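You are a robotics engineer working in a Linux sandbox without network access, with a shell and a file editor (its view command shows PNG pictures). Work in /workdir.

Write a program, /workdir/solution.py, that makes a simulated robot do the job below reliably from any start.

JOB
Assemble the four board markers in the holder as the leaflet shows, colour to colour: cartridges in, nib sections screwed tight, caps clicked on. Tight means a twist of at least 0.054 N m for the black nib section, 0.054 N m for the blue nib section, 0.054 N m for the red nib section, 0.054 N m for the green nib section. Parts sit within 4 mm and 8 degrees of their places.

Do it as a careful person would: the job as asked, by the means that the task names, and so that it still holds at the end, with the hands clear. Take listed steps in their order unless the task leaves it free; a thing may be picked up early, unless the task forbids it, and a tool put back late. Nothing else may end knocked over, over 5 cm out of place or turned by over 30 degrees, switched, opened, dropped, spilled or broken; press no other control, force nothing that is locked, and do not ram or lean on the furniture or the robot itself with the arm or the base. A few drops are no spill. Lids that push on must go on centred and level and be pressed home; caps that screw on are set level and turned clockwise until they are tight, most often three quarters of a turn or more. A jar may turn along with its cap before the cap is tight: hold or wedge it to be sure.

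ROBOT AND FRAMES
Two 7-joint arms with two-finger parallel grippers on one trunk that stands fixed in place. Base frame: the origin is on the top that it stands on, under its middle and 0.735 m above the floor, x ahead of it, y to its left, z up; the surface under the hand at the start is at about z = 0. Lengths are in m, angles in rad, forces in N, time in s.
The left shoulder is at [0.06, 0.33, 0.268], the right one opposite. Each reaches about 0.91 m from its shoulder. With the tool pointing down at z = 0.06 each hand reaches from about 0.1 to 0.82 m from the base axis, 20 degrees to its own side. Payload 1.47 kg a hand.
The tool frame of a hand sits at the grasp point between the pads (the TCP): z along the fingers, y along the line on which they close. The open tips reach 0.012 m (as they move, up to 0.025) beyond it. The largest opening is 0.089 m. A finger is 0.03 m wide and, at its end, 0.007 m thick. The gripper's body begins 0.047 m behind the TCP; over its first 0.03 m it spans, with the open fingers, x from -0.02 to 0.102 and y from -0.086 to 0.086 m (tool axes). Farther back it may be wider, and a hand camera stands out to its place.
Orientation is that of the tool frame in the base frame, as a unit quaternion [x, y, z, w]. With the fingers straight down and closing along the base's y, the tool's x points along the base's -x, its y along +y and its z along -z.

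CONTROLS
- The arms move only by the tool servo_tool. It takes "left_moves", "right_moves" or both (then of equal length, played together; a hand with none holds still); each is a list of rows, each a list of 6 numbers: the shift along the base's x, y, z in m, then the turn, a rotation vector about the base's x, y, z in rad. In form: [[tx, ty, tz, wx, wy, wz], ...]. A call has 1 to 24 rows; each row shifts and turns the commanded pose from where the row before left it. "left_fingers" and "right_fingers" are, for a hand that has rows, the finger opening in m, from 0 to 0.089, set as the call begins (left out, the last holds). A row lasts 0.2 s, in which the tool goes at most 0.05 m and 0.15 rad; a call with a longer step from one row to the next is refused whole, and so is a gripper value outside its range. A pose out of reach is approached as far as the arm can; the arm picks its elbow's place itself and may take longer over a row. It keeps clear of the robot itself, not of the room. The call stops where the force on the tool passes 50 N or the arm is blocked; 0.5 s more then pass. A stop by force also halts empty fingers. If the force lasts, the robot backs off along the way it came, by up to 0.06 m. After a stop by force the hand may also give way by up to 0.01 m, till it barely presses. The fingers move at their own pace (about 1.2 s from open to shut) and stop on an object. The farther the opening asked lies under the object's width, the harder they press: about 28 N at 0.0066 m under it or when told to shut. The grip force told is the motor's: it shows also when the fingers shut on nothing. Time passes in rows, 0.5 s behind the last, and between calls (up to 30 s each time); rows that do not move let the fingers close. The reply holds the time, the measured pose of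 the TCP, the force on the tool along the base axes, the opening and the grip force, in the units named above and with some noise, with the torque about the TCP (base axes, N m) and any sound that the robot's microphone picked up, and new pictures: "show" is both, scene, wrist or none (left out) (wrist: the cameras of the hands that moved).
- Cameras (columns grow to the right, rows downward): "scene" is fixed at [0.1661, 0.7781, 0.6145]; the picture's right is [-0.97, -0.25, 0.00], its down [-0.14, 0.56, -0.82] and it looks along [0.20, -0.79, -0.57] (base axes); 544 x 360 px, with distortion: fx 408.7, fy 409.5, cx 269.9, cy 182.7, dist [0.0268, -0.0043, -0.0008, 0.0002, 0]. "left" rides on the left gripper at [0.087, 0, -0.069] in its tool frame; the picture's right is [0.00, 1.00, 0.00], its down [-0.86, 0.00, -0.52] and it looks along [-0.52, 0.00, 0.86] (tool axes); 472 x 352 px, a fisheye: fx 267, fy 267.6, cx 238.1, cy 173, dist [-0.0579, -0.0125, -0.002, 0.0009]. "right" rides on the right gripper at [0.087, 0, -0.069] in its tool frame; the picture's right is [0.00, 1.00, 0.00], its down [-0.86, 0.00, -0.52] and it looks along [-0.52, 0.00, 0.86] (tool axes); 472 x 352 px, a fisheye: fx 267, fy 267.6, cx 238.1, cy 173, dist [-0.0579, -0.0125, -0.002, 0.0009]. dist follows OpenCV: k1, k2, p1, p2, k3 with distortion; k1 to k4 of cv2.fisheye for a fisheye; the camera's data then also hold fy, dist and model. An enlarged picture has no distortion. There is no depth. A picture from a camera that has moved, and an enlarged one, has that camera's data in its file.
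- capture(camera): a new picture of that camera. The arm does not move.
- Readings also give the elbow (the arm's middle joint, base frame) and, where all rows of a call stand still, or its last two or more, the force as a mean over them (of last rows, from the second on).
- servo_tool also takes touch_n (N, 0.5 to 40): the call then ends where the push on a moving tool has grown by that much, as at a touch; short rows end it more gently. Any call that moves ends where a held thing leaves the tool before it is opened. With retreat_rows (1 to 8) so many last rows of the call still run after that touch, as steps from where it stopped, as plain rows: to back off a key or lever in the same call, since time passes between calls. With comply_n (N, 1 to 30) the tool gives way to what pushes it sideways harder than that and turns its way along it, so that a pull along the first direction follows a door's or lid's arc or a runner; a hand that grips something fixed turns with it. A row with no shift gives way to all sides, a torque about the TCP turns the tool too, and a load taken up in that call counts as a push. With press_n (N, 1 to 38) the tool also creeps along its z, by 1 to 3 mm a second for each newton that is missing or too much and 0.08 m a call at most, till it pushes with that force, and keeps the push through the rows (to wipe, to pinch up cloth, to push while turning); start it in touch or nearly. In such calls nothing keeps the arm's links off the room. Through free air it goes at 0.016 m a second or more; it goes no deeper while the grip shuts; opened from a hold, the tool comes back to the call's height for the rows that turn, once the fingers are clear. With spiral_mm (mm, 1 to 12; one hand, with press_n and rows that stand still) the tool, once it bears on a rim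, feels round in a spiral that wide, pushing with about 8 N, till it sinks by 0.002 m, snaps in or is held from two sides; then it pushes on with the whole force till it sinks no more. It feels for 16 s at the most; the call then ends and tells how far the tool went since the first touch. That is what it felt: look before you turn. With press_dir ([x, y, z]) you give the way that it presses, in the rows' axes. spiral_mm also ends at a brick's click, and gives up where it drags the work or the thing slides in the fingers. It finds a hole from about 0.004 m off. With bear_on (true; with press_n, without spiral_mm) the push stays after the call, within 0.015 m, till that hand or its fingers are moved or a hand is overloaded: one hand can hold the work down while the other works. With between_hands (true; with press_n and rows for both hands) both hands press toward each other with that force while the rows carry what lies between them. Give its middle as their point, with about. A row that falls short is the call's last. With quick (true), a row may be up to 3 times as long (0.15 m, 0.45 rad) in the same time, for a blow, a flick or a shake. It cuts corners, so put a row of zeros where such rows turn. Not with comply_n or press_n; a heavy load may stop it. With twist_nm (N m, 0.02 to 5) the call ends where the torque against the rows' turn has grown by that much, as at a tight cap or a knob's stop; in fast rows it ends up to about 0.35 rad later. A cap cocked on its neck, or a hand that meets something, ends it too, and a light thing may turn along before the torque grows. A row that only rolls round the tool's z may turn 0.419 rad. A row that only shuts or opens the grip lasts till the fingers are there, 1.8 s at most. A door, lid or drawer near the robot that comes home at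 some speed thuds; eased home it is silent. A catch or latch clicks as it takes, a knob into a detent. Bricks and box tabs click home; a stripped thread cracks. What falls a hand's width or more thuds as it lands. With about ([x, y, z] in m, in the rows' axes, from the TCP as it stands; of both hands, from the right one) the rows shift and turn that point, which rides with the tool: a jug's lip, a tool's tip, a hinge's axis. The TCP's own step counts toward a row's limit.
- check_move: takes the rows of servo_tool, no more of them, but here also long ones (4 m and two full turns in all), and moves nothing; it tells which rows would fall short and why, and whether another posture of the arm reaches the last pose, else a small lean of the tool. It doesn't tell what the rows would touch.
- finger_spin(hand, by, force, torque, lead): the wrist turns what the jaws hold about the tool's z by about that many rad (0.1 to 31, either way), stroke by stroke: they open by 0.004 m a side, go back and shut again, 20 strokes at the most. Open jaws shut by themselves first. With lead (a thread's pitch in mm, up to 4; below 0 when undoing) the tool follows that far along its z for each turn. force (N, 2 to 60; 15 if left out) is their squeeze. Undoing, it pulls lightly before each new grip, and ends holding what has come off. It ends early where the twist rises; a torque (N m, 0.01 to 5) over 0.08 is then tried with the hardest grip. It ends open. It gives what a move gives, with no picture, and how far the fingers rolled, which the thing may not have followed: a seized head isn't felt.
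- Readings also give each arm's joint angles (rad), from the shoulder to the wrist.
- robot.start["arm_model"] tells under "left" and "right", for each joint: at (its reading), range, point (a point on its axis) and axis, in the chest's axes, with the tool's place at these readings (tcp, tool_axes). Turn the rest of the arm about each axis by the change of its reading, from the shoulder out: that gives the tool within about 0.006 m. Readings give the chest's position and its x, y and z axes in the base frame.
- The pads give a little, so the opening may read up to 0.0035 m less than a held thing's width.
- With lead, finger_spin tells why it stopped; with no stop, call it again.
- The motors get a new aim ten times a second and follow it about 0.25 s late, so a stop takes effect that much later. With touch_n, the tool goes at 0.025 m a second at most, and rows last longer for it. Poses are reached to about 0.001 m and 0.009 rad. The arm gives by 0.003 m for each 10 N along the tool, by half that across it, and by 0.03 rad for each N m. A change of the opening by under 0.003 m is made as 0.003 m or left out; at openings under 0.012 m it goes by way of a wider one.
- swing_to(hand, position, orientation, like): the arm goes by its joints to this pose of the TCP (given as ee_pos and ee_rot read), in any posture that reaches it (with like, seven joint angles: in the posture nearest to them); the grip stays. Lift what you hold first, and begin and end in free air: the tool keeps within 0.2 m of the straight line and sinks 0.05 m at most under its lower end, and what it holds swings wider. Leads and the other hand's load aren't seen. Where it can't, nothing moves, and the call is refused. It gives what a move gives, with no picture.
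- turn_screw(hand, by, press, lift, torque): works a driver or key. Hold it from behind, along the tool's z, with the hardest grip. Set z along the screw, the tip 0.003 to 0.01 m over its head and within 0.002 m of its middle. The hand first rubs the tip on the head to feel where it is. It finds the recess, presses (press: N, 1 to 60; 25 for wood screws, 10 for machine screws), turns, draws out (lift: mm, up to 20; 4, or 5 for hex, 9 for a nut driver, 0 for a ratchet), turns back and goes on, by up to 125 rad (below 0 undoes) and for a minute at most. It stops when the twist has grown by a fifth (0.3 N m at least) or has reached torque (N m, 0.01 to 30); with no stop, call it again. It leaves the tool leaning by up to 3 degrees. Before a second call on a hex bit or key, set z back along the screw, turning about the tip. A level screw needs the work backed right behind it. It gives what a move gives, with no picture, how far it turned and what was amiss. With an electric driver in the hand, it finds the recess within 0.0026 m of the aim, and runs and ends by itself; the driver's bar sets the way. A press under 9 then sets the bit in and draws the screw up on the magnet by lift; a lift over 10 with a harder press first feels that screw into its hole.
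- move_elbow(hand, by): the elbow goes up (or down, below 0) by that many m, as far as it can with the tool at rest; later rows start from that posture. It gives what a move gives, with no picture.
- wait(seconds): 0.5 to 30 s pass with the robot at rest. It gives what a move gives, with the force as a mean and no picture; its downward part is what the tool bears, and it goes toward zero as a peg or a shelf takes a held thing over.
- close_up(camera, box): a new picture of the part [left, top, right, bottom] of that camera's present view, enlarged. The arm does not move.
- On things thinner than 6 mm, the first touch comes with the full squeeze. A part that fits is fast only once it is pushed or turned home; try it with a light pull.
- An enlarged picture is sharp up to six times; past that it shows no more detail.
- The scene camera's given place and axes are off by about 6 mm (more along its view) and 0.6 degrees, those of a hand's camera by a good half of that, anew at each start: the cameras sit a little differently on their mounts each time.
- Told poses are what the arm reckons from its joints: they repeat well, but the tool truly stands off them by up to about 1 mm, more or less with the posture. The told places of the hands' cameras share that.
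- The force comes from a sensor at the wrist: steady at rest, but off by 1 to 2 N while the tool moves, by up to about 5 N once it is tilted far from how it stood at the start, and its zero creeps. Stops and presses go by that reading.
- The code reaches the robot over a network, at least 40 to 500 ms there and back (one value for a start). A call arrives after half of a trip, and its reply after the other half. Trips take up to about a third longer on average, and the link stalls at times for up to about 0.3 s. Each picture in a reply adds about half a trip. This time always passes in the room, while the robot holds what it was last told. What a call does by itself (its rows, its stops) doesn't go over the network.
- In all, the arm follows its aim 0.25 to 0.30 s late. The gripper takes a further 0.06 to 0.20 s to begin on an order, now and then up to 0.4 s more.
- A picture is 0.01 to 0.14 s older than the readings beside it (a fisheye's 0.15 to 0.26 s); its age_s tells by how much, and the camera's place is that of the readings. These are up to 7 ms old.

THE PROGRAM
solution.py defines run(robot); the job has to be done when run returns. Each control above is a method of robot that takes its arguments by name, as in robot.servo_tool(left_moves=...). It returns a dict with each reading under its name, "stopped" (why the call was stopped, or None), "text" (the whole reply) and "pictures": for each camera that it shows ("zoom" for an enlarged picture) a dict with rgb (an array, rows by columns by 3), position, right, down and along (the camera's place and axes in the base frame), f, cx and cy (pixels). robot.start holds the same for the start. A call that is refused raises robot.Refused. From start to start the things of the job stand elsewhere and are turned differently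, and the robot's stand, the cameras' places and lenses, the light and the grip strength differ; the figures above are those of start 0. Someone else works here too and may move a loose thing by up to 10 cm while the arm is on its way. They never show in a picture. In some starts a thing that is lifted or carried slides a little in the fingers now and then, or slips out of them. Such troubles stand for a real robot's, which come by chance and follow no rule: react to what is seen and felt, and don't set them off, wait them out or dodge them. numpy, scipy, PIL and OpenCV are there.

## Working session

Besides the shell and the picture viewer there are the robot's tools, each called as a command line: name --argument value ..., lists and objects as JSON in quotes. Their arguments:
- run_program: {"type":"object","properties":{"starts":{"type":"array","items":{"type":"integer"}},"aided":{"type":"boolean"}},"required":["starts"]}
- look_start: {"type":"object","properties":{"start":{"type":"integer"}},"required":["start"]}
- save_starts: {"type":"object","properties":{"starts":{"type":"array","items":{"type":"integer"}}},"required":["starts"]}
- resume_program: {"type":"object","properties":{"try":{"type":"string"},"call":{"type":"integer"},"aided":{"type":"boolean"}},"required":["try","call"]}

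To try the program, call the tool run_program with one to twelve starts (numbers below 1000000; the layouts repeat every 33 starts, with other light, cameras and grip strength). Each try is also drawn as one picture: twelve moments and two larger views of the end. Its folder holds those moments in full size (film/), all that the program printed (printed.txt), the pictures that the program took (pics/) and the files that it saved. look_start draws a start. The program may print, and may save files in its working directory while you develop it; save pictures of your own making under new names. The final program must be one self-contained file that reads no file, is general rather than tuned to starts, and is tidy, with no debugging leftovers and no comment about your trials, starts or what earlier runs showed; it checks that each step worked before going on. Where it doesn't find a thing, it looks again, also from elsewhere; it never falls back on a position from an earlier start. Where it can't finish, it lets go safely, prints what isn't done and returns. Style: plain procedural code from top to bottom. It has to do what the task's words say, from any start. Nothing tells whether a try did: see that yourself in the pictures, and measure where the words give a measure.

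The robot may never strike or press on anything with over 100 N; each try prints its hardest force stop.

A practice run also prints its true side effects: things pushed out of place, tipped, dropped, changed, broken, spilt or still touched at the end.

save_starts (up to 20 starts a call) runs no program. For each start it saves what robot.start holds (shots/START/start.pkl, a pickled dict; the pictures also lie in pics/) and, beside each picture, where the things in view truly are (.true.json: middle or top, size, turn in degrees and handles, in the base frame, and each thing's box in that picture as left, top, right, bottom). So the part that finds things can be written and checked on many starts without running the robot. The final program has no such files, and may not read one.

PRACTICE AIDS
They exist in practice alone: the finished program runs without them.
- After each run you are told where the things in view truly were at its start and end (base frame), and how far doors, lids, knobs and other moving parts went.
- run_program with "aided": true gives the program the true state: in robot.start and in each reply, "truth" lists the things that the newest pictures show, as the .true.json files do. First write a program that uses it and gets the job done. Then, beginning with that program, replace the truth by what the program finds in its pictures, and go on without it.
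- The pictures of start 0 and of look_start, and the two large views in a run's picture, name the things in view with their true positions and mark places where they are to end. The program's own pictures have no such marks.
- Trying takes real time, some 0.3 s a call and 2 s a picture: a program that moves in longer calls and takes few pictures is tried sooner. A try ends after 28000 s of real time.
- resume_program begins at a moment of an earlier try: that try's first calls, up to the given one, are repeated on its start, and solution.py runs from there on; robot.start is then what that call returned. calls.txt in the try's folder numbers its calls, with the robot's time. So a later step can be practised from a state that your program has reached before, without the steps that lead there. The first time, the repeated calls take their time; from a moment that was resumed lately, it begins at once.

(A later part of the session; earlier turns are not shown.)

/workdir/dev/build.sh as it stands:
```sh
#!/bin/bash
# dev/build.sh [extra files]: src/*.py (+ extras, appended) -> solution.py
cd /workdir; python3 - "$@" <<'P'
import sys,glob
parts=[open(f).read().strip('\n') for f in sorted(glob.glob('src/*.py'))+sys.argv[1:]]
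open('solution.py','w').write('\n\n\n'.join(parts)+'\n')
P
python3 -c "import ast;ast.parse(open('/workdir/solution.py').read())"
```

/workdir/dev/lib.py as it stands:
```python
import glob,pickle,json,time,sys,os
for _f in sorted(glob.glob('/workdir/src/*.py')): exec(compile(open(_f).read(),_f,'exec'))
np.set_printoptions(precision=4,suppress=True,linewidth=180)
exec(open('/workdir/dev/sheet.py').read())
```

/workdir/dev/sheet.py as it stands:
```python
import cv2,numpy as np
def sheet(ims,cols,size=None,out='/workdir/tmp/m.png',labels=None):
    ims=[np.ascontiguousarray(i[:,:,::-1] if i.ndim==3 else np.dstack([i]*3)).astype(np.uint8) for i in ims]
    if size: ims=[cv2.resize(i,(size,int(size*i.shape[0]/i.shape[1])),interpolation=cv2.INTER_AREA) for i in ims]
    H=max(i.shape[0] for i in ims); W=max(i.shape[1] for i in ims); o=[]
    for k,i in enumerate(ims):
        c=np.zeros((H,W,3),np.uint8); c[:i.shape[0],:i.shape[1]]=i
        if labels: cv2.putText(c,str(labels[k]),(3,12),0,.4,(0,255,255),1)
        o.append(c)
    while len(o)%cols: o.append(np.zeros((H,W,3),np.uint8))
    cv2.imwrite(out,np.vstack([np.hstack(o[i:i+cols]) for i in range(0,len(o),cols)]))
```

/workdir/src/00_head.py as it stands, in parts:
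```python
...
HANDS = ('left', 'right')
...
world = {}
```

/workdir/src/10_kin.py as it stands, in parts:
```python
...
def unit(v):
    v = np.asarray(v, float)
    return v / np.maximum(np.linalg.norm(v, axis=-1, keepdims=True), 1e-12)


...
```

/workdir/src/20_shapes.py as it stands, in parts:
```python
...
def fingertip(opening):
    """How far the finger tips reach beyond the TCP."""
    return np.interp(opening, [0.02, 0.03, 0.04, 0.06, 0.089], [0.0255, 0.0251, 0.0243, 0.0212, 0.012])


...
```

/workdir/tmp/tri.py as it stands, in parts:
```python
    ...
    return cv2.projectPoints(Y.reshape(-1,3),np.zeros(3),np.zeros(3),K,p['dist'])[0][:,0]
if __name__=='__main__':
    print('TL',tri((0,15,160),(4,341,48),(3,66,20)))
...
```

View /workdir/tmp/m.png

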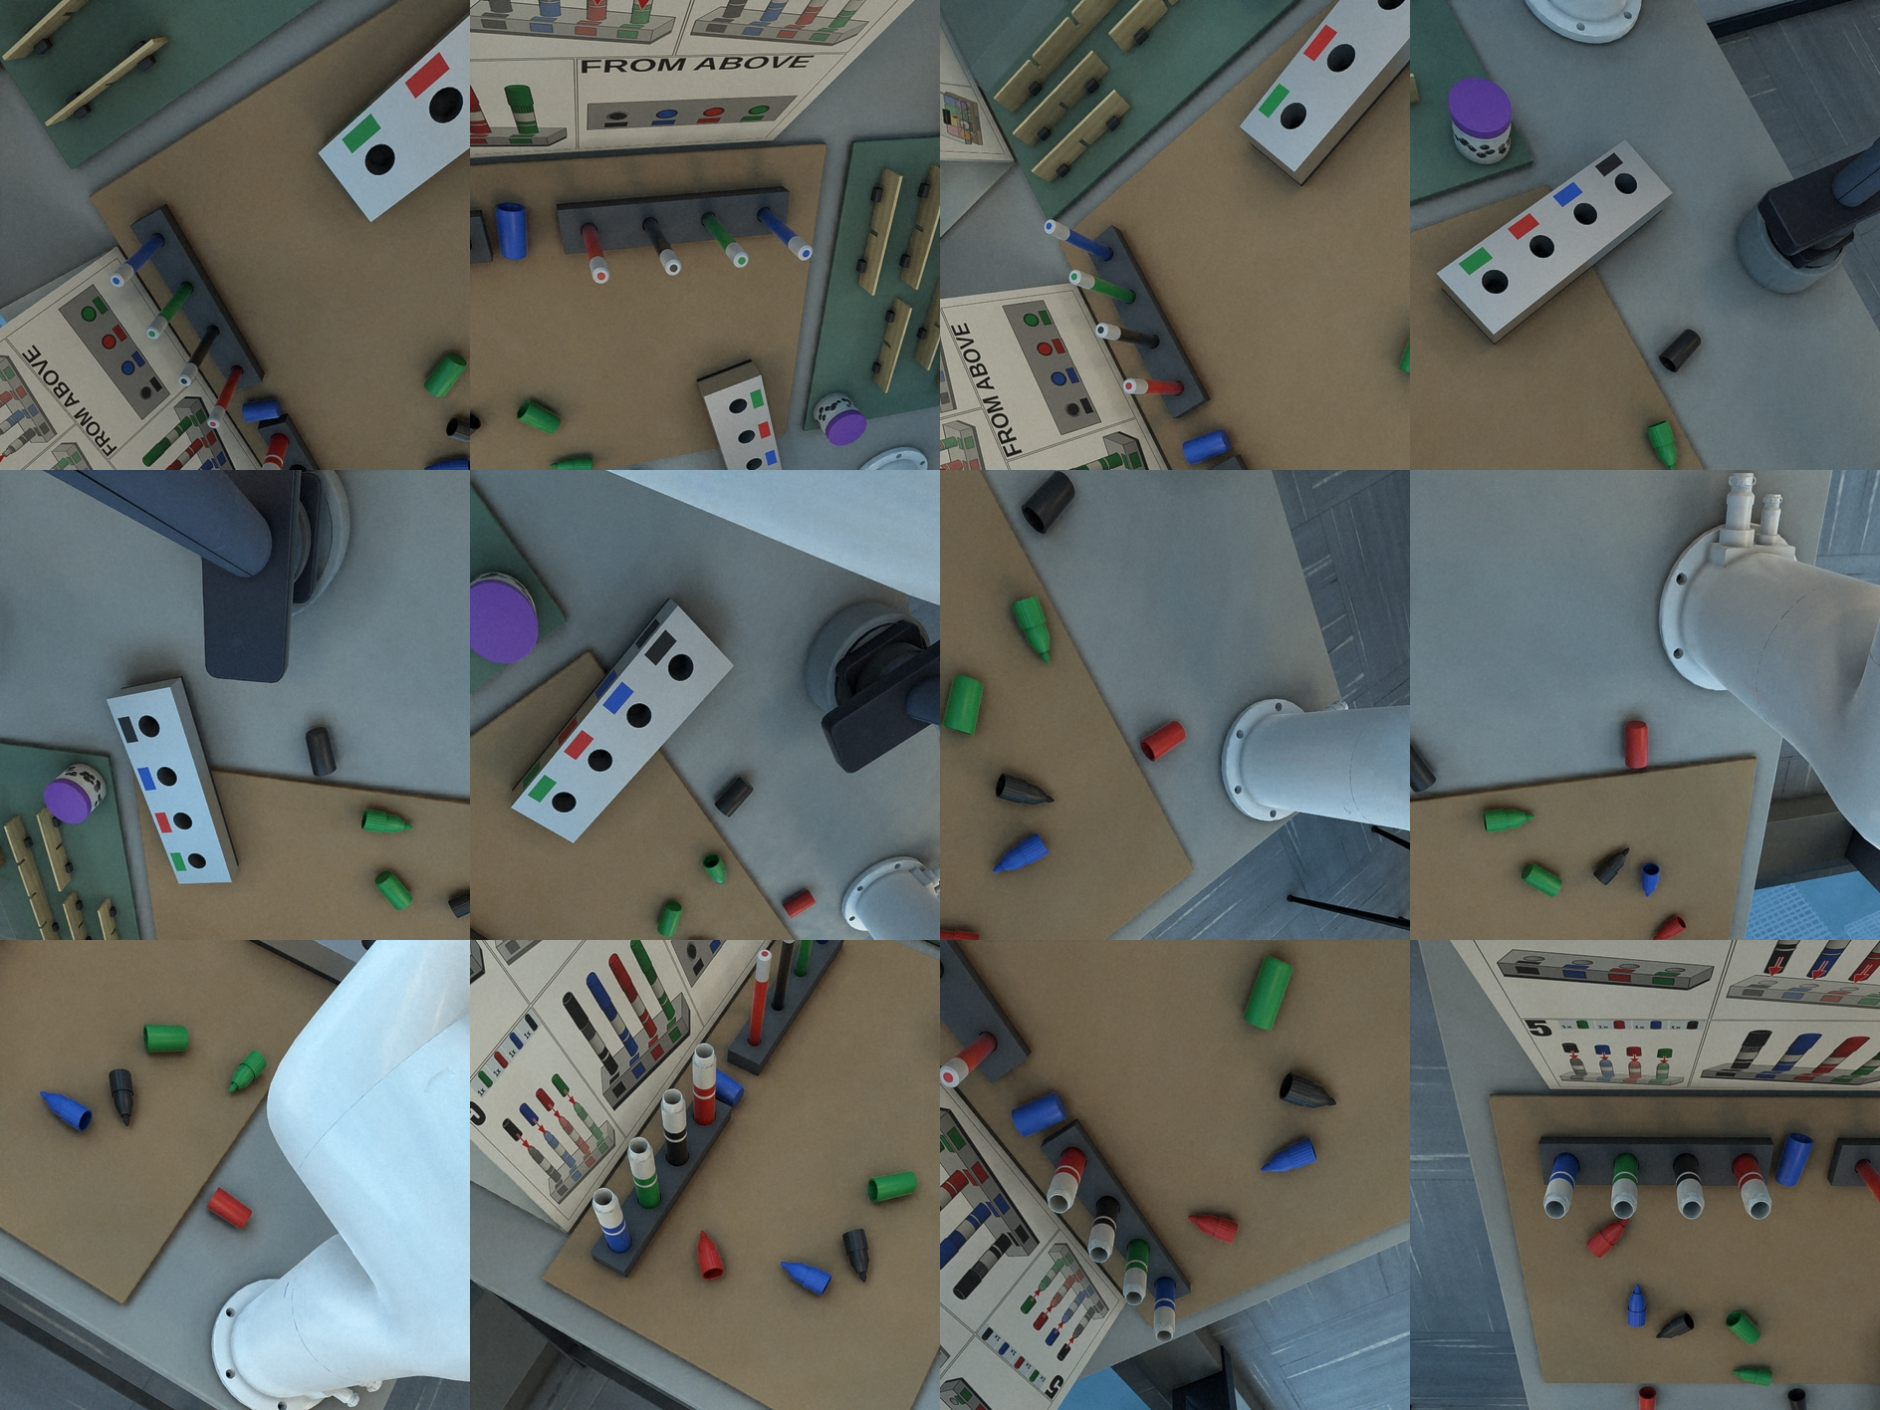

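```bash
cd /workdir; dev/build.sh dev/collect.py; python3 - <<'E'
exec(open('/workdir/dev/lib.py').read())
ims=[];lab=[]
for s in (2,9,14,23):
    d=pickle.load(open(f'/workdir/runs/028_start{s}/data.pkl','rb'))
    ims+=[v['rgb'] for v in d['fingers'][1:4:2]]; lab+=[f"{s} {v['hand']} {v['f']:.0f}" for v in d['fingers'][1:4:2]]
sheet(ims,4,470,labels=lab)
E
```

```text
(no output)
```

run_program --starts '[5,30,19,25]' --aided true

```text
start 5: the program ran to its end; ended at 113 s after 71 calls; force stops 0; side effects: none; picture: runs/030_start5/film.png
truly, at the start (base frame, m): marker holder middle [0.332, 0.475, 0.024], turned -23.0 degrees; black barrel middle [0.487, 0.515, 0.055], turned -90.0 degrees; black ink cartridge middle [0.487, 0.315, 0.06], turned -90.0 degrees; blue barrel middle [0.487, 0.615, 0.055], turned -90.0 degrees; blue ink cartridge middle [0.487, 0.215, 0.06], turned -90.0 degrees; red barrel middle [0.487, 0.465, 0.055], turned -90.0 degrees; red ink cartridge middle [0.487, 0.365, 0.06], turned -90.0 degrees; green barrel middle [0.487, 0.565, 0.055], turned -90.0 degrees; green ink cartridge middle [0.487, 0.265, 0.06], turned -90.0 degrees; black nib section middle [0.293, 0.296, 0.017], turned -84.0 degrees; black marker cap middle [0.345, 0.325, 0.019], turned -142.0 degrees; blue nib section middle [0.072, 0.61, 0.009], turned 100.0 degrees; blue marker cap middle [0.36, 0.636, 0.019], turned -176.0 degrees; red nib section middle [0.419, 0.609, 0.017], turned 101.0 degrees; red marker cap middle [0.421, 0.211, 0.019], turned 94.0 degrees; green nib section middle [0.165, 0.465, 0.009], turned -141.0 degrees
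truly, at the end (base frame, m): marker holder middle [0.332, 0.475, 0.024], turned -23.0 degrees; black barrel middle [0.487, 0.515, 0.055], turned -90.0 degrees; black ink cartridge middle [0.487, 0.315, 0.06], turned -90.0 degrees; blue barrel middle [0.487, 0.615, 0.055], turned -90.0 degrees; blue ink cartridge middle [0.487, 0.215, 0.06], turned -90.0 degrees; red barrel middle [0.487, 0.465, 0.055], turned -90.0 degrees; red ink cartridge middle [0.487, 0.365, 0.06], turned -90.0 degrees; green barrel middle [0.487, 0.565, 0.055], turned -90.0 degrees; green ink cartridge middle [0.487, 0.265, 0.06], turned -90.0 degrees; black nib section middle [0.293, 0.296, 0.017], turned -84.0 degrees; black marker cap middle [0.345, 0.325, 0.019], turned -142.0 degrees; blue nib section middle [0.072, 0.61, 0.009], turned 100.0 degrees; blue marker cap middle [0.36, 0.636, 0.019], turned -176.0 degrees; red nib section middle [0.419, 0.609, 0.017], turned 101.0 degrees; red marker cap middle [0.421, 0.211, 0.019], turned 94.0 degrees; green nib section middle [0.165, 0.465, 0.009], turned -141.0 degrees
True 4 18 16 real 59

start 30: the program ran to its end; ended at 94 s after 73 calls; force stops 0; side effects: none; picture: runs/030_start30/film.png
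truly, at the start (base frame, m): marker holder middle [0.263, 0.399, 0.024], turned 72.0 degrees; black barrel middle [0.487, 0.515, 0.055], turned -90.0 degrees; black ink cartridge middle [0.487, 0.315, 0.06], turned -90.0 degrees; blue barrel middle [0.487, 0.615, 0.055], turned -90.0 degrees; blue ink cartridge middle [0.487, 0.215, 0.06], turned -90.0 degrees; red barrel middle [0.487, 0.465, 0.055], turned -90.0 degrees; red ink cartridge middle [0.487, 0.365, 0.06], turned -90.0 degrees; green barrel middle [0.487, 0.565, 0.055], turned -90.0 degrees; green ink cartridge middle [0.487, 0.265, 0.06], turned -90.0 degrees; black nib section middle [0.158, 0.473, 0.009], turned -87.0 degrees; black marker cap middle [0.365, 0.367, 0.019], turned 131.0 degrees; blue nib section middle [0.299, 0.581, 0.017], turned 56.0 degrees; blue marker cap middle [0.218, 0.604, 0.019], turned 158.0 degrees; red nib section middle [0.145, 0.635, 0.009], turned -130.0 degrees; red marker cap middle [0.435, 0.303, 0.019], turned -123.0 degrees; green nib section middle [0.413, 0.518, 0.017], turned 63.0 degrees
truly, at the end (base frame, m): marker holder middle [0.263, 0.399, 0.024], turned 72.0 degrees; black barrel middle [0.487, 0.515, 0.055], turned -90.0 degrees; black ink cartridge middle [0.487, 0.315, 0.06], turned -90.0 degrees; blue barrel middle [0.487, 0.615, 0.055], turned -90.0 degrees; blue ink cartridge middle [0.487, 0.215, 0.06], turned -90.0 degrees; red barrel middle [0.487, 0.465, 0.055], turned -90.0 degrees; red ink cartridge middle [0.487, 0.365, 0.06], turned -90.0 degrees; green barrel middle [0.487, 0.565, 0.055], turned -90.0 degrees; green ink cartridge middle [0.487, 0.265, 0.06], turned -90.0 degrees; black nib section middle [0.158, 0.473, 0.009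], turned -87.0 degrees; black marker cap middle [0.365, 0.367, 0.019], turned 131.0 degrees; blue nib section middle [0.299, 0.581, 0.017], turned 56.0 degrees; blue marker cap middle [0.218, 0.604, 0.019], turned 158.0 degrees; red nib section middle [0.145, 0.635, 0.009], turned -130.0 degrees; red marker cap middle [0.435, 0.303, 0.019], turned -123.0 degrees; green nib section middle [0.413, 0.518, 0.017], turned 63.0 degrees
True 4 18 16 real 58

start 19: the program ran to its end; ended at 98 s after 71 calls; force stops 0; side effects: none; picture: runs/030_start19/film.png
truly, at the start (base frame, m): marker holder middle [0.346, 0.395, 0.024], turned -95.0 degrees; black barrel middle [0.487, 0.515, 0.055], turned -90.0 degrees; black ink cartridge middle [0.487, 0.315, 0.06], turned -90.0 degrees; blue barrel middle [0.487, 0.615, 0.055], turned -90.0 degrees; blue ink cartridge middle [0.487, 0.215, 0.06], turned -90.0 degrees; red barrel middle [0.487, 0.465, 0.055], turned -90.0 degrees; red ink cartridge middle [0.487, 0.365, 0.06], turned -90.0 degrees; green barrel middle [0.487, 0.565, 0.055], turned -90.0 degrees; green ink cartridge middle [0.487, 0.265, 0.06], turned -90.0 degrees; black nib section middle [0.223, 0.29, 0.017], turned -75.0 degrees; black marker cap middle [0.346, 0.252, 0.019], turned 159.0 degrees; blue nib section middle [0.208, 0.437, 0.017], turned -96.0 degrees; blue marker cap middle [0.495, 0.174, 0.019], turned -87.0 degrees; red nib section middle [0.401, 0.618, 0.017], turned 145.0 degrees; red marker cap middle [0.424, 0.265, 0.019], turned 119.0 degrees; green nib section middle [0.088, 0.536, 0.009], turned 158.0 degrees
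truly, at the end (base frame, m): marker holder middle [0.346, 0.395, 0.024], turned -95.0 degrees; black barrel middle [0.487, 0.515, 0.055], turned -90.0 degrees; black ink cartridge middle [0.487, 0.315, 0.06], turned -90.0 degrees; blue barrel middle [0.487, 0.615, 0.055], turned -90.0 degrees; blue ink cartridge middle [0.487, 0.215, 0.06], turned -90.0 degrees; red barrel middle [0.487, 0.465, 0.055], turned -90.0 degrees; red ink cartridge middle [0.487, 0.365, 0.06], turned -90.0 degrees; green barrel middle [0.487, 0.565, 0.055], turned -90.0 degrees; green ink cartridge middle [0.487, 0.265, 0.06], turned -90.0 degrees; black nib section middle [0.223, 0.29, 0.017], turned -75.0 degrees; black marker cap middle [0.346, 0.252, 0.019], turned 159.0 degrees; blue nib section middle [0.208, 0.437, 0.017], turned -96.0 degrees; blue marker cap middle [0.495, 0.174, 0.019], turned -87.0 degrees; red nib section middle [0.401, 0.618, 0.017], turned 145.0 degrees; red marker cap middle [0.424, 0.265, 0.019], turned 119.0 degrees; green nib section middle [0.088, 0.536, 0.009], turned 158.0 degrees
True 4 18 16 real 57

start 25: the program ran to its end; ended at 121 s after 71 calls; force stops 0; side effects: none; picture: runs/030_start25/film.png
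truly, at the start (base frame, m): marker holder middle [0.396, 0.301, 0.024], turned 103.0 degrees; black barrel middle [0.487, 0.515, 0.055], turned -90.0 degrees; black ink cartridge middle [0.487, 0.315, 0.06], turned -90.0 degrees; blue barrel middle [0.487, 0.615, 0.055], turned -90.0 degrees; blue ink cartridge middle [0.487, 0.215, 0.06], turned -90.0 degrees; red barrel middle [0.487, 0.465, 0.055], turned -90.0 degrees; red ink cartridge middle [0.487, 0.365, 0.06], turned -90.0 degrees; green barrel middle [0.487, 0.565, 0.055], turned -90.0 degrees; green ink cartridge middle [0.487, 0.265, 0.06], turned -90.0 degrees; black nib section middle [0.15, 0.526, 0.009], turned 87.0 degrees; black marker cap middle [0.28, 0.401, 0.019], turned -91.0 degrees; blue nib section middle [0.506, 0.422, 0.017], turned -110.0 degrees; blue marker cap middle [0.217, 0.501, 0.019], turned -114.0 degrees; red nib section middle [0.255, 0.502, 0.017], turned 149.0 degrees; red marker cap middle [0.316, 0.52, 0.019], turned 10.0 degrees; green nib section middle [0.161, 0.675, 0.009], turned 67.0 degrees
truly, at the end (base frame, m): marker holder middle [0.396, 0.301, 0.024], turned 103.0 degrees; black barrel middle [0.487, 0.515, 0.055], turned -90.0 degrees; black ink cartridge middle [0.487, 0.315, 0.06], turned -90.0 degrees; blue barrel middle [0.487, 0.615, 0.055], turned -90.0 degrees; blue ink cartridge middle [0.487, 0.215, 0.06], turned -90.0 degrees; red barrel middle [0.487, 0.465, 0.055], turned -90.0 degrees; red ink cartridge middle [0.487, 0.365, 0.06], turned -90.0 degrees; green barrel middle [0.487, 0.565, 0.055], turned -90.0 degrees; green ink cartridge middle [0.487, 0.265, 0.06], turned -90.0 degrees; black nib section middle [0.15, 0.526, 0.009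], turned 87.0 degrees; black marker cap middle [0.28, 0.401, 0.019], turned -91.0 degrees; blue nib section middle [0.506, 0.422, 0.017], turned -110.0 degrees; blue marker cap middle [0.217, 0.501, 0.019], turned -114.0 degrees; red nib section middle [0.255, 0.502, 0.017], turned 149.0 degrees; red marker cap middle [0.316, 0.52, 0.019], turned 10.0 degrees; green nib section middle [0.161, 0.675, 0.009], turned 67.0 degrees
True 4 18 16 real 62
```

View /workdir/tmp/m.png

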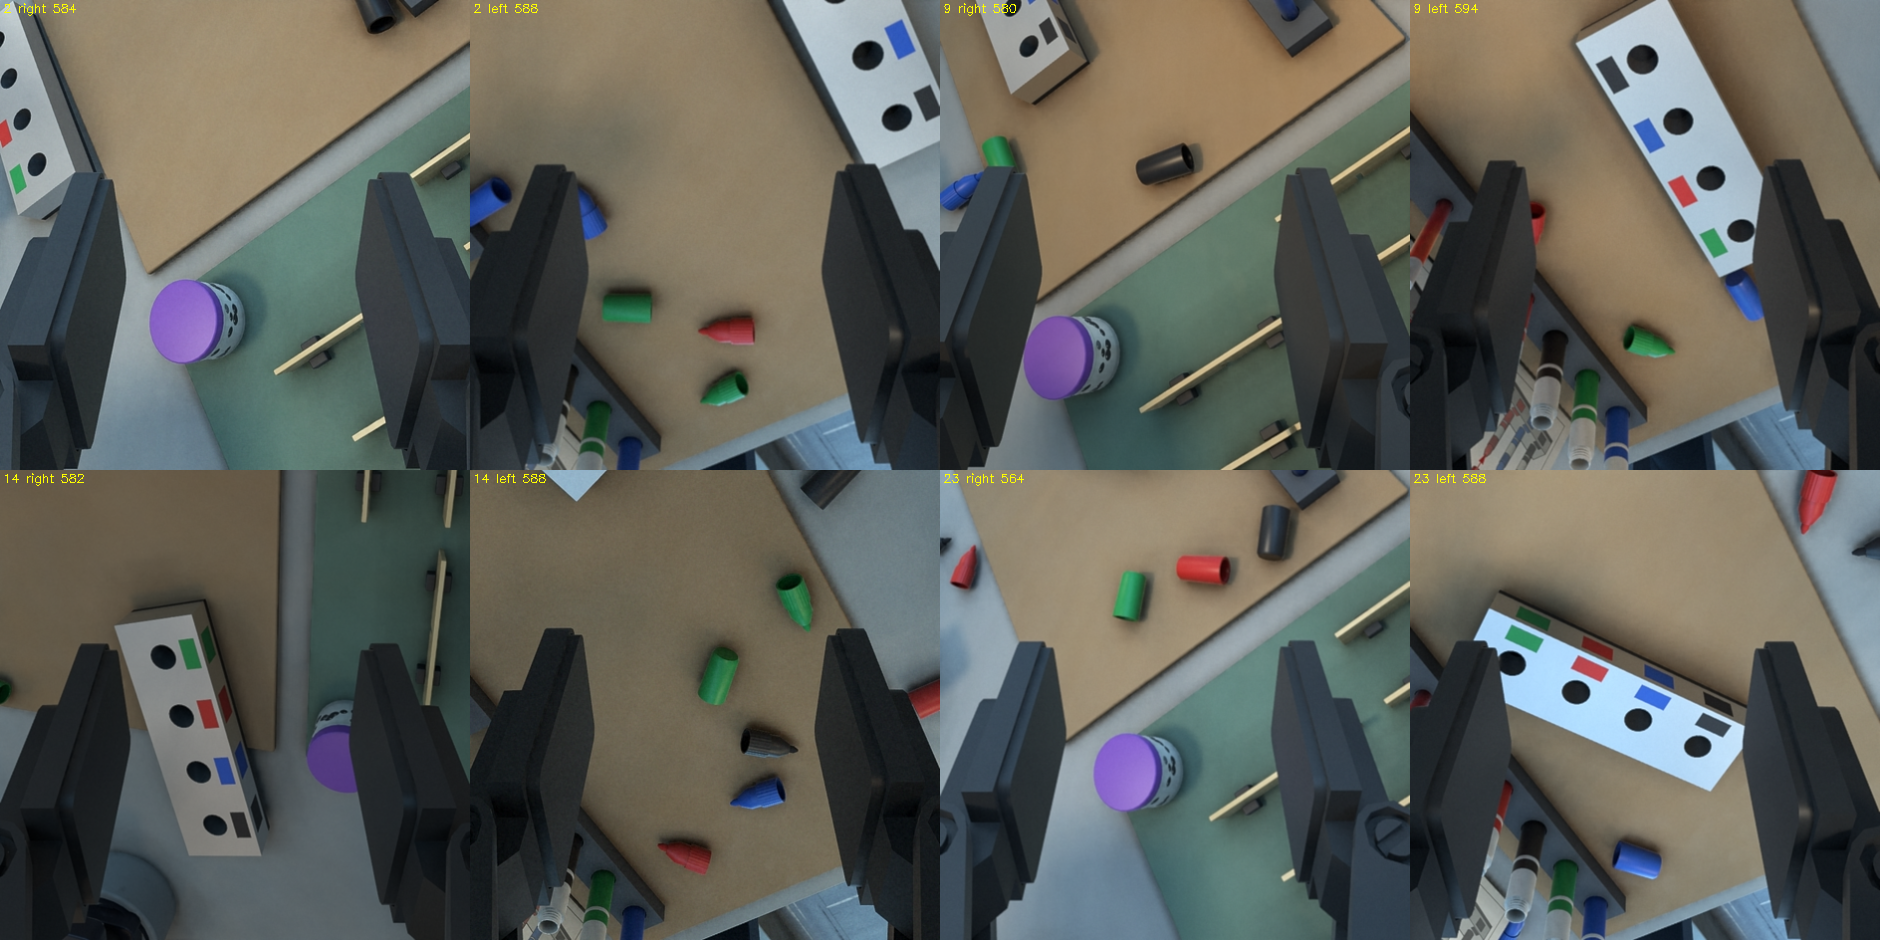

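```bash
cd /workdir
cat >> dev/lib.py <<'E'
def datasets():
    out={}
    for f in sorted(glob.glob('/workdir/runs/028_start*/data.pkl')+glob.glob('/workdir/runs/030_start*/data.pkl')):
        out[int(f.split('start')[1].split('/')[0])]=f
    return dict(sorted(out.items()))
world['chance']=np.random.default_rng(0)
E
cat > src/45_fit.py <<'E'
# ---------------------------------------------------------------- matching shapes to pictures
def pixels_of(view, points):
    ahead = (points - view['eye']) @ view['axes']
    return view['centre'] + view['f'] * ahead[..., :2] / np.maximum(ahead[..., 2:], 1e-3)


def sample(view, layer, points):
    """A layer's values at the points (an array n by ... by 3); not a number where the view does not show them."""
    where = pixels_of(view, points).astype(np.float32).reshape(len(points), -1, 2)
    return cv2.remap(view[layer], where, None, cv2.INTER_LINEAR, borderValue=np.nan).reshape(points.shape[:-1])


def climb(score, spread, rounds=14, count=100):
    """The offsets, of about the given spread, that get the best score (the cross-entropy method)."""
    mean, shape = np.zeros(len(spread)), np.eye(len(spread))
    for _ in range(rounds):
        tries = world['chance'].multivariate_normal(mean, shape, count, method='eigh')
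        tries[0] = mean
        best = tries[np.argsort(-score(tries * spread))[:count // 7]]
        shape = 0.3 * shape + 0.7 * (best - mean).T @ (best - mean) / len(best)
        mean = best.mean(0)
    return mean * spread
E
cat > tmp/t.py <<'E'
exec(open('/workdir/dev/lib.py').read())
# finger outline corners (x, y-inner, z-tip), silhouette order for the finger at +y
def edges(m):
    return [((m[0],.002,0),(m[0],m[1],0)),((m[0],m[1],0),(m[0],m[1],m[2])),((m[0],m[1],m[2]),(m[0],m[3],m[2])),((m[0],m[3],m[2]),(m[0],m[3],m[2]-.012)),
            ((.012,0,m[4]),(-.012,0,m[4])),((m[5],0,-.003),(m[5],0,-.03))]
m0=np.array([.015,.0065,-.009,.0125,-.001,-.014])
def pts(m,v):
    e=np.array(edges(m)); t=np.linspace(.15,.85,6)[:,None,None]
    a=e[:,0]*(1-t)+e[:,1]*t+[0,v['opening']/2,fingertip(v['opening'])]
    along=unit(e[:,1]-e[:,0])*np.array([1,1,1,1,-1,-1])[:,None]
    n=unit(np.cross(a-[.087,0,-.069],along))
    a=a.reshape(-1,3); n=-n.reshape(-1,3)
    a=np.vstack([a,a*[1,-1,1]]); n=np.vstack([n,n*[1,-1,1]])
    return a@v['R'].T+v['p'], n@v['R'].T
def prep(v): v['log']=np.log(cv2.GaussianBlur(v['rgb'].astype(np.float32),(0,0),.8).max(2)+8)
def score(views,off,m,ds):
    tot=0
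    for v in views:
        a,n=pts(m,v); a=a-(off@v['R'].T)[:,None]
        for d in ds:
            tot=tot+np.nan_to_num(np.tanh((sample(v,'log',a+d*n)-sample(v,'log',a-d*n))/.5)).mean(1)
    return tot/len(views)/len(ds)
if __name__=='__main__':
    ims=[];res=[]
    for s,f in datasets().items():
        d=pickle.load(open(f,'rb'))
        for h in HANDS:
            vs=[v for v in d['fingers'] if v['hand']==h]
            for v in vs: prep(v)
            o=climb(lambda x:score(vs,x,m0,(.0004,.001,.0025)),np.full(3,.004))
            o=o+climb(lambda x:score(vs,o+x,m0,(.0002,.0005)),np.full(3,.001))
            res.append(o); print(s,h,np.round(o*1000,1),round(score(vs,o[None],m0,(.0003,))[0],2))
            v=vs[0]; im=v['rgb'].copy(); a,n=pts(m0,v); a=a-v['R']@o
            im=cv2.resize(((im/255.)**.6*255).astype('uint8'),None,fx=2,fy=2)
            for u,w in zip(pixels_of(v,a),pixels_of(v,a+.001*n)): cv2.line(im,tuple((u*2+.5).round().astype(int)),tuple((w*2+.5).round().astype(int)),(255,0,0),1)
            ims.append(im[250:])
    print(np.mean(res,0)*1000,np.std(res,0)*1000)
    sheet(ims[:2]+ims[10:12],2)
E
python3 tmp/t.py
```

```text
2 left [-4.4 -1.5  5.3] 0.3
2 right [-1.2 -0.9  4.4] 0.31
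3 left [-0.5 -0.1  7.2] 0.29
3 right [-0.7 -7.1  3.3] 0.3
5 left [-0.3  0.3  3. ] 0.26
5 right [0.2 2.3 0.7] 0.34
9 left [ 2.7 -1.  -4.4] 0.36
9 right [-3.1  3.6  3.3] 0.29
13 left [ 2.  -4.1 -2.5] 0.27
13 right [0.7 1.8 2.8] 0.24
14 left [-0.3  1.  -3.1] 0.3
14 right [ 4.8  0.2 -1.1] 0.35
18 left [-1.5 -2.8  1.4] 0.3
18 right [ 3.9 -0.7 -5.8] 0.31
19 left [-0.4 -1.7  2.7] 0.33
19 right [-0.9 -0.1  3.8] 0.31
23 left [-1.6  2.4  2.5] 0.23
23 right [ 6.5  2.9 -4.3] 0.27
24 left [-4.6  0.2  7.8] 0.26
24 right [ 3.5  3.1 -1.8] 0.33
25 left [ 0.4 -0.5  2. ] 0.25
25 right [-1.2 -2.9  4.8] 0.28
26 left [ 5.3 -0.4 -2.7] 0.26
26 right [ 2.1 -2.7 -4.8] 0.34
30 left [-0.9 -0.  -1.1] 0.29
30 right [-2.1 -1.2  1.7] 0.32
31 left [ 0.3 -0.1  5.6] 0.25
31 right [-0.8 -4.   0.9] 0.26
[ 0.2813 -0.4941  1.122 ] [2.6677 2.3576 3.6802]
```

View /workdir/tmp/m.png

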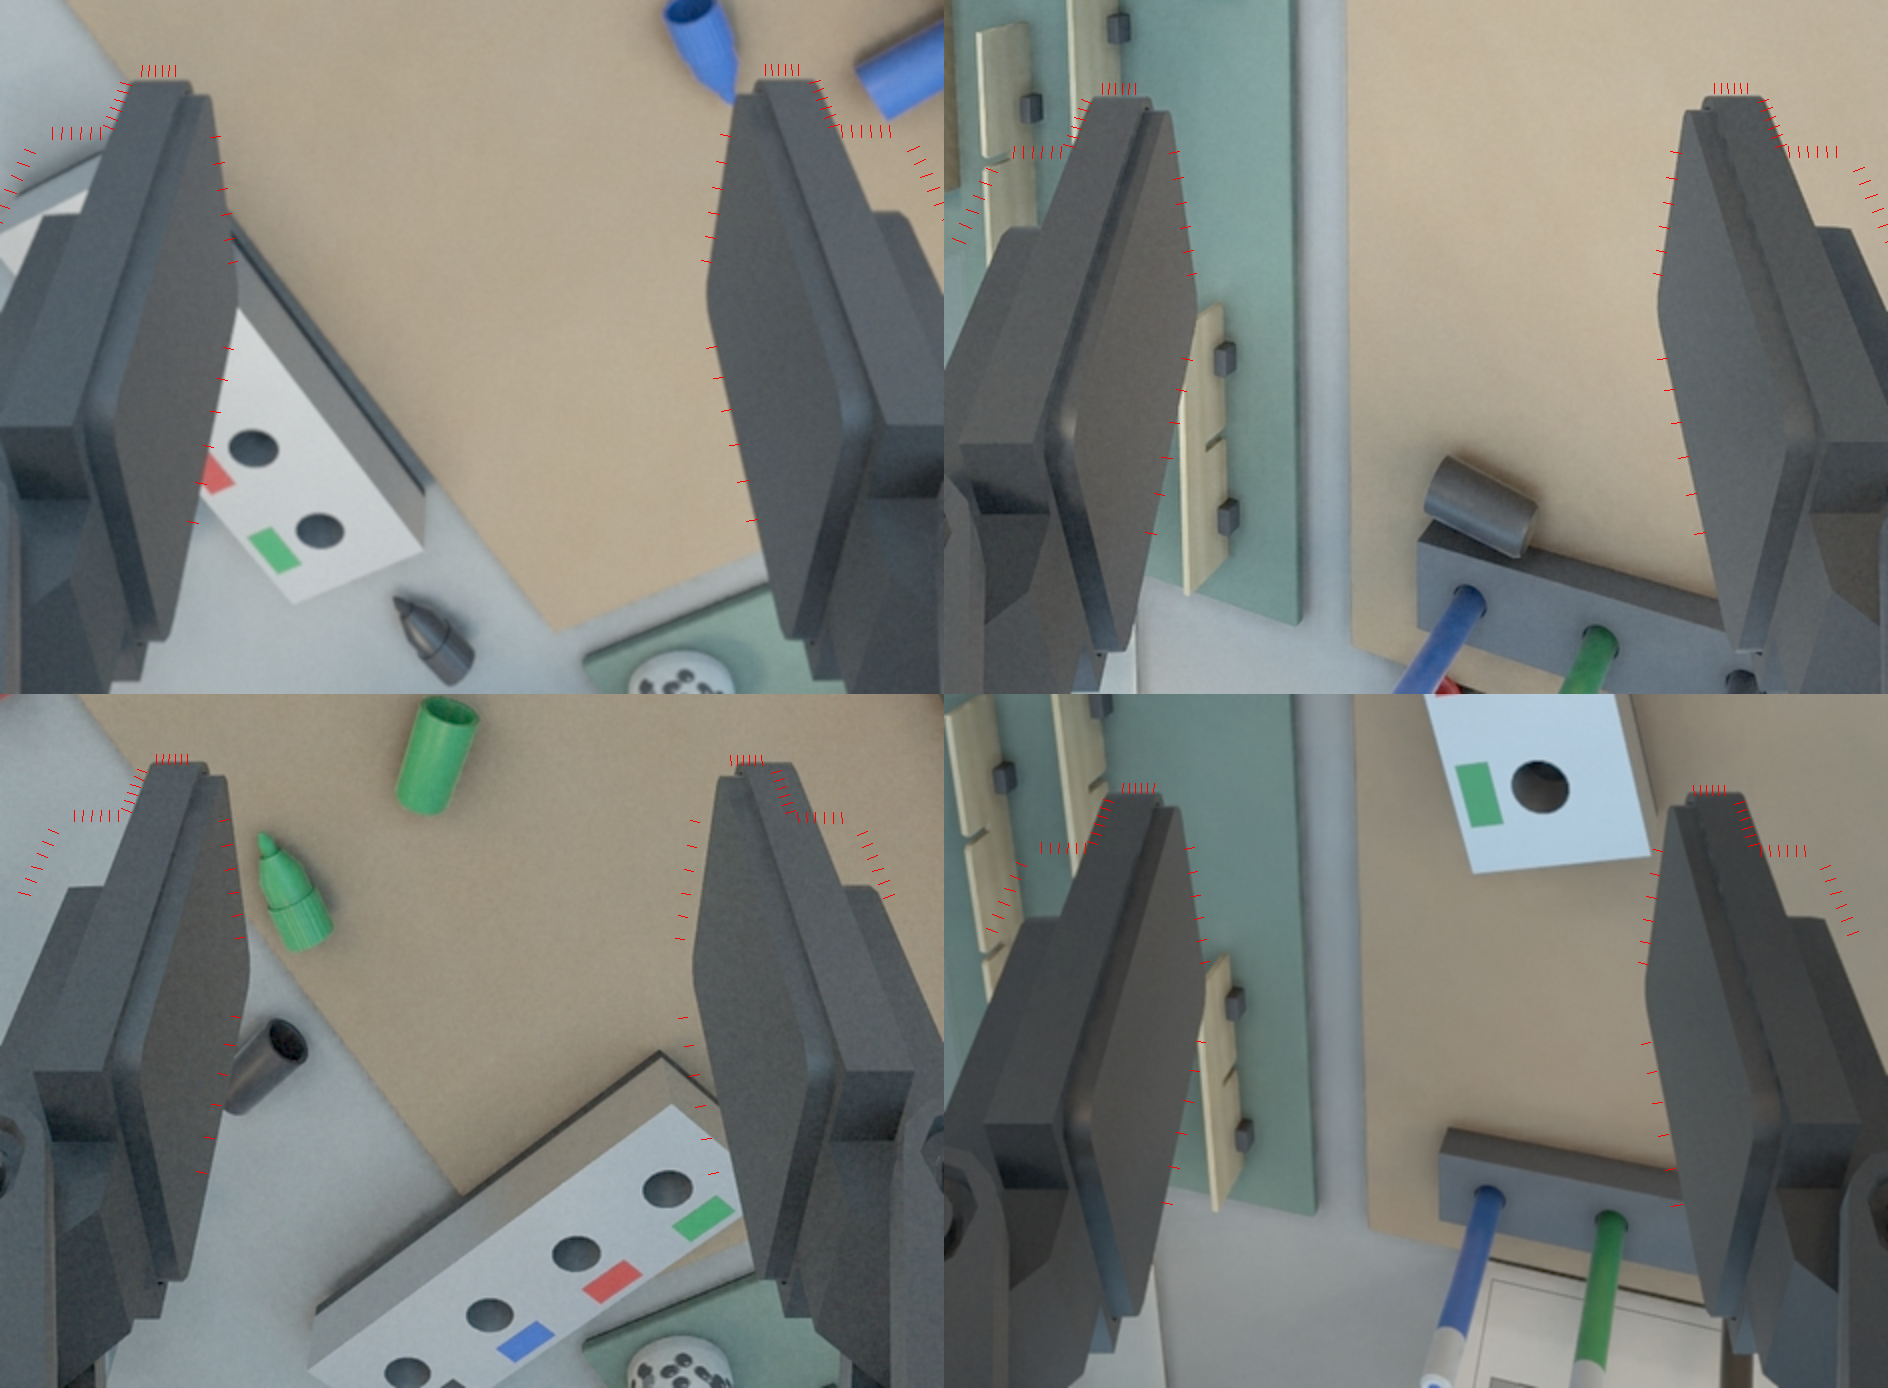

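```bash
cd /workdir; cat > tmp/t2.py <<'E'
exec(open('/workdir/tmp/t.py').read().split("if __name__")[0])
def edges(m):
    return [((.015,.002,m[0]),(.015,m[1],m[0])),((.015,m[1],0),(.015,m[1],-.018)),((.015,m[1]+.0005,m[2]),(.015,m[1]+.003,m[2])),((.015,m[3],m[2]-.001),(.015,m[3],m[2]-.012)),
            ((.012,0,m[4]),(-.012,0,m[4])),((m[5],0,-.003),(m[5],0,-.03))]
m=np.array([0,.0065,-.021,.0102,-.001,-.014])
sets=[]
for s,f in datasets().items():
    d=pickle.load(open(f,'rb'))
    for h in HANDS:
        vs=[v for v in d['fingers'] if v['hand']==h]
        for v in vs: prep(v)
        sets.append((s,h,vs))
def fitall(m):
    O=[]
    for s,h,vs in sets:
        o=climb(lambda x:score(vs,x,m,(.0005,.0012,.0025)),np.full(3,.004),rounds=10,count=300)
        O.append(o+climb(lambda x:score(vs,o+x,m,(.0002,.0005)),np.full(3,.001),rounds=10))
    return np.array(O)
from scipy.optimize import minimize
for it in range(3):
    O=fitall(m)
    f=lambda x:-np.mean([score(vs,o[None]+x[6:]*1e-3,m+x[:6]*1e-3*[0,1,1,1,1,1],(.0002,.0005))[0] for (s,h,vs),o in zip(sets,O)])
    r=minimize(f,np.zeros(9),method='Powell',options=dict(maxiter=3,xtol=.02))
    m=m+r.x[:6]*1e-3*[0,1,1,1,1,1]; print(it,np.round(m*1000,2),-r.fun,O.mean(0)*1000,O.std(0)*1000)
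O=fitall(m)
print([round(float(score(vs,o[None],m,(.0003,))[0]),2) for (s,h,vs),o in zip(sets,O)])
pickle.dump({(s,h):o for (s,h,vs),o in zip(sets,O)},open('/workdir/tmp/fing.pkl','wb'))
ims=[]
for k in (0,10,16,27):
    v=sets[k][2][0]; im=v['rgb'].copy(); a,n=pts(m,v); a=a-v['R']@O[k]
    im=cv2.resize(((im/255.)**.6*255).astype('uint8'),None,fx=2,fy=2)
    for u,w in zip(pixels_of(v,a),pixels_of(v,a+.001*n)): cv2.line(im,tuple((u*2+.5).round().astype(int)),tuple((w*2+.5).round().astype(int)),(255,0,0),1)
    ims.append(im[280:830])
sheet(ims,2,800)
E
time python3 tmp/t2.py
```

```text
0 [  0.     6.88 -20.8   10.13  -1.08 -15.01] 0.3925855 [-0.399  -0.403  -0.1728] [2.6751 2.3133 3.6375]
1 [  0.     6.96 -20.6   10.1   -1.49 -15.18] 0.4097843 [-0.2187 -0.2545 -0.5301] [2.6588 2.317  3.5032]
2 [  0.     7.07 -20.15  10.22  -1.53 -15.02] 0.41591668 [-0.1497 -0.4136 -0.2386] [2.7577 2.3563 3.5574]
[0.38, 0.37, 0.38, 0.38, 0.44, 0.49, 0.6, 0.44, 0.32, 0.32, 0.39, 0.6, 0.46, 0.37, 0.5, 0.49, 0.31, 0.35, 0.39, 0.5, 0.42, 0.34, 0.42, 0.56, 0.43, 0.47, 0.34, 0.4]
real	0m20.284s
user	0m19.992s
sys	0m0.219s
```

View /workdir/tmp/m.png

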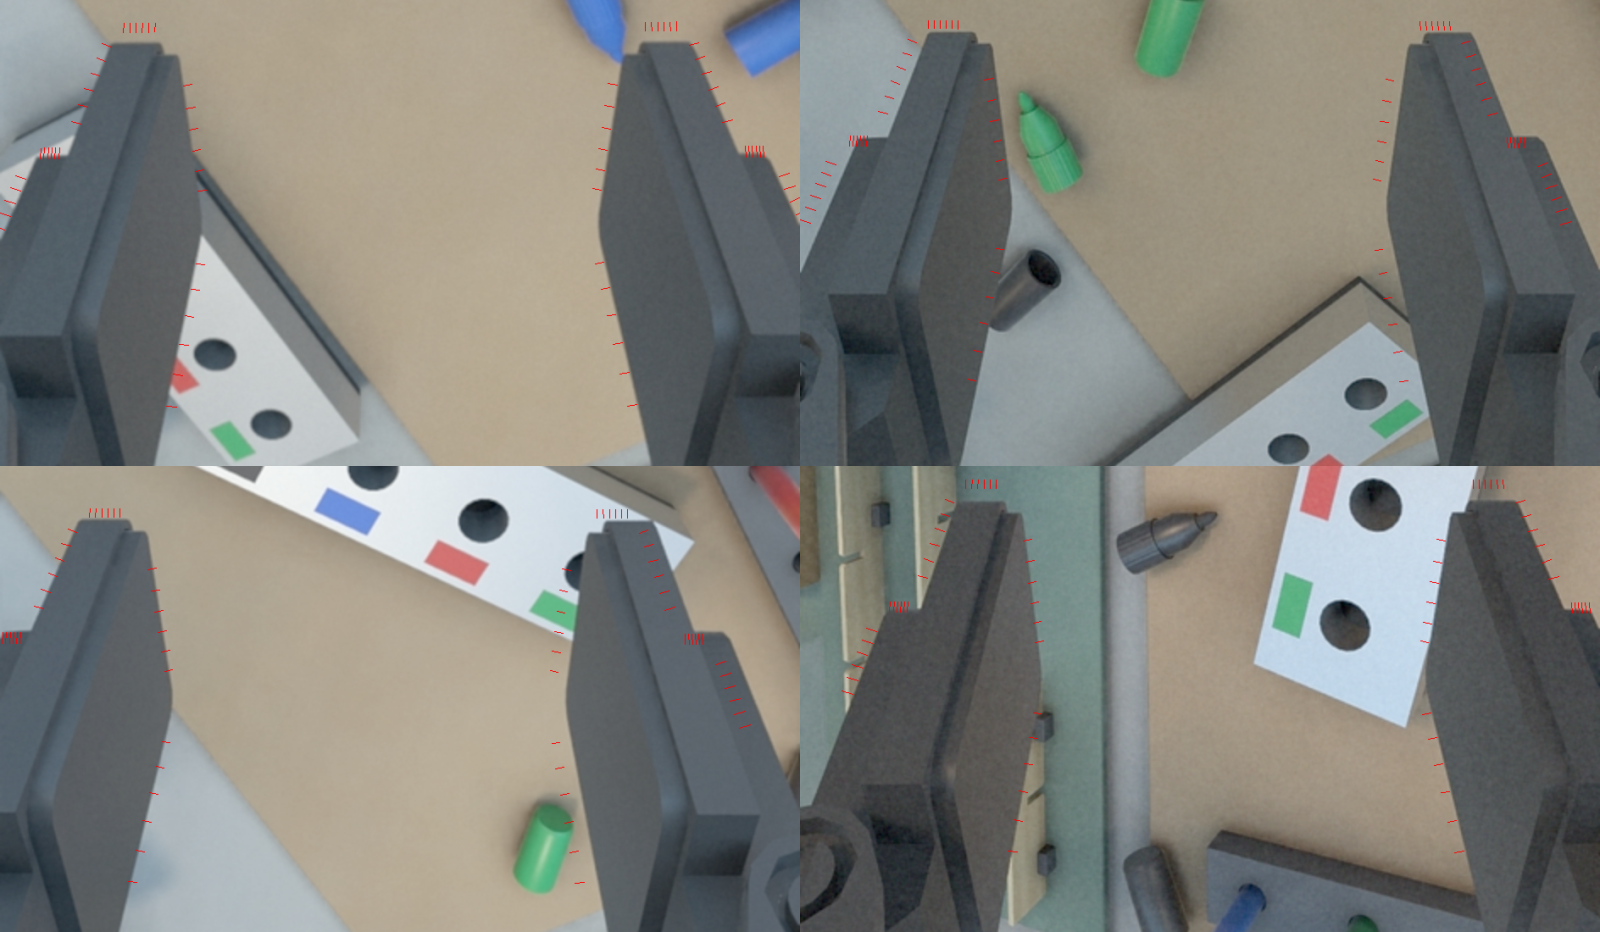

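```bash
cd /workdir; python3 - <<'E'
exec(open('/workdir/dev/lib.py').read())
for s in (2,14,23):
    d=pickle.load(open(datasets()[s],'rb'))
    print(s,[np.round(((v['eye']-v['p'])@v['R']-d['lens'][v['hand']]['eye'])*1000,1).tolist() for v in d['fingers']+d['views'][:7]])
E
ls runs/028_start14/pics | head -4; cat runs/028_start14/pics/$(ls runs/028_start14/pics | grep zoom.json | head -1); grep -n "def look\|def zoom\|close_up" dev/xlib.py
```

```text
2 [[-0.1, 0.3, -0.4], [-0.0, -0.7, 0.2], [0.1, 1.3, -0.5], [0.9, 0.2, -0.4], [0.2, -0.1, 0.4], [0.7, 1.3, -0.4], [1.2, -0.4, 0.7], [1.3, 0.2, 0.0], [-0.5, -0.3, 0.0], [0.4, 0.5, -0.1], [1.3, 0.6, -0.1]]
14 [[-0.7, -0.3, -0.3], [-1.0, -1.0, -0.1], [1.5, 0.4, 0.2], [0.9, -0.9, -0.3], [0.5, -1.1, 0.7], [1.5, 0.5, -0.0], [0.7, -1.4, 0.5], [1.2, -0.7, 0.2], [-0.8, -0.7, 0.3], [0.5, -0.5, 0.4], [0.9, -0.0, -0.3]]
23 [[0.1, -0.3, -0.0], [-0.5, -1.4, 0.6], [2.1, 1.3, 0.1], [0.8, -0.5, -0.3], [0.8, -0.1, 0.6], [1.6, 0.9, 0.4], [1.0, -1.4, 0.6], [1.9, 0.2, 0.3], [0.2, -0.3, -0.8], [0.1, -0.2, -0.2], [0.3, 0.4, 0.7]]
000_left.json
000_left.png
000_right.json
000_right.png
{"position": [0.1119, -0.0076, 0.3944], "right": [0.0012, 0.9646, -0.2638], "down": [0.9514, 0.0801, 0.2975], "along": [0.3081, -0.2513, -0.9175], "f": 581.6, "cx": 242.0, "cy": 89.4, "age_s": 0.19}41:    r=S['r'].capture(camera=cam) if box is None else S['r'].close_up(camera=cam,box=[int(b) for b in box])
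60:def look_pose(target,along,up,dist):
69:def zoom(h,name,X,half):
```

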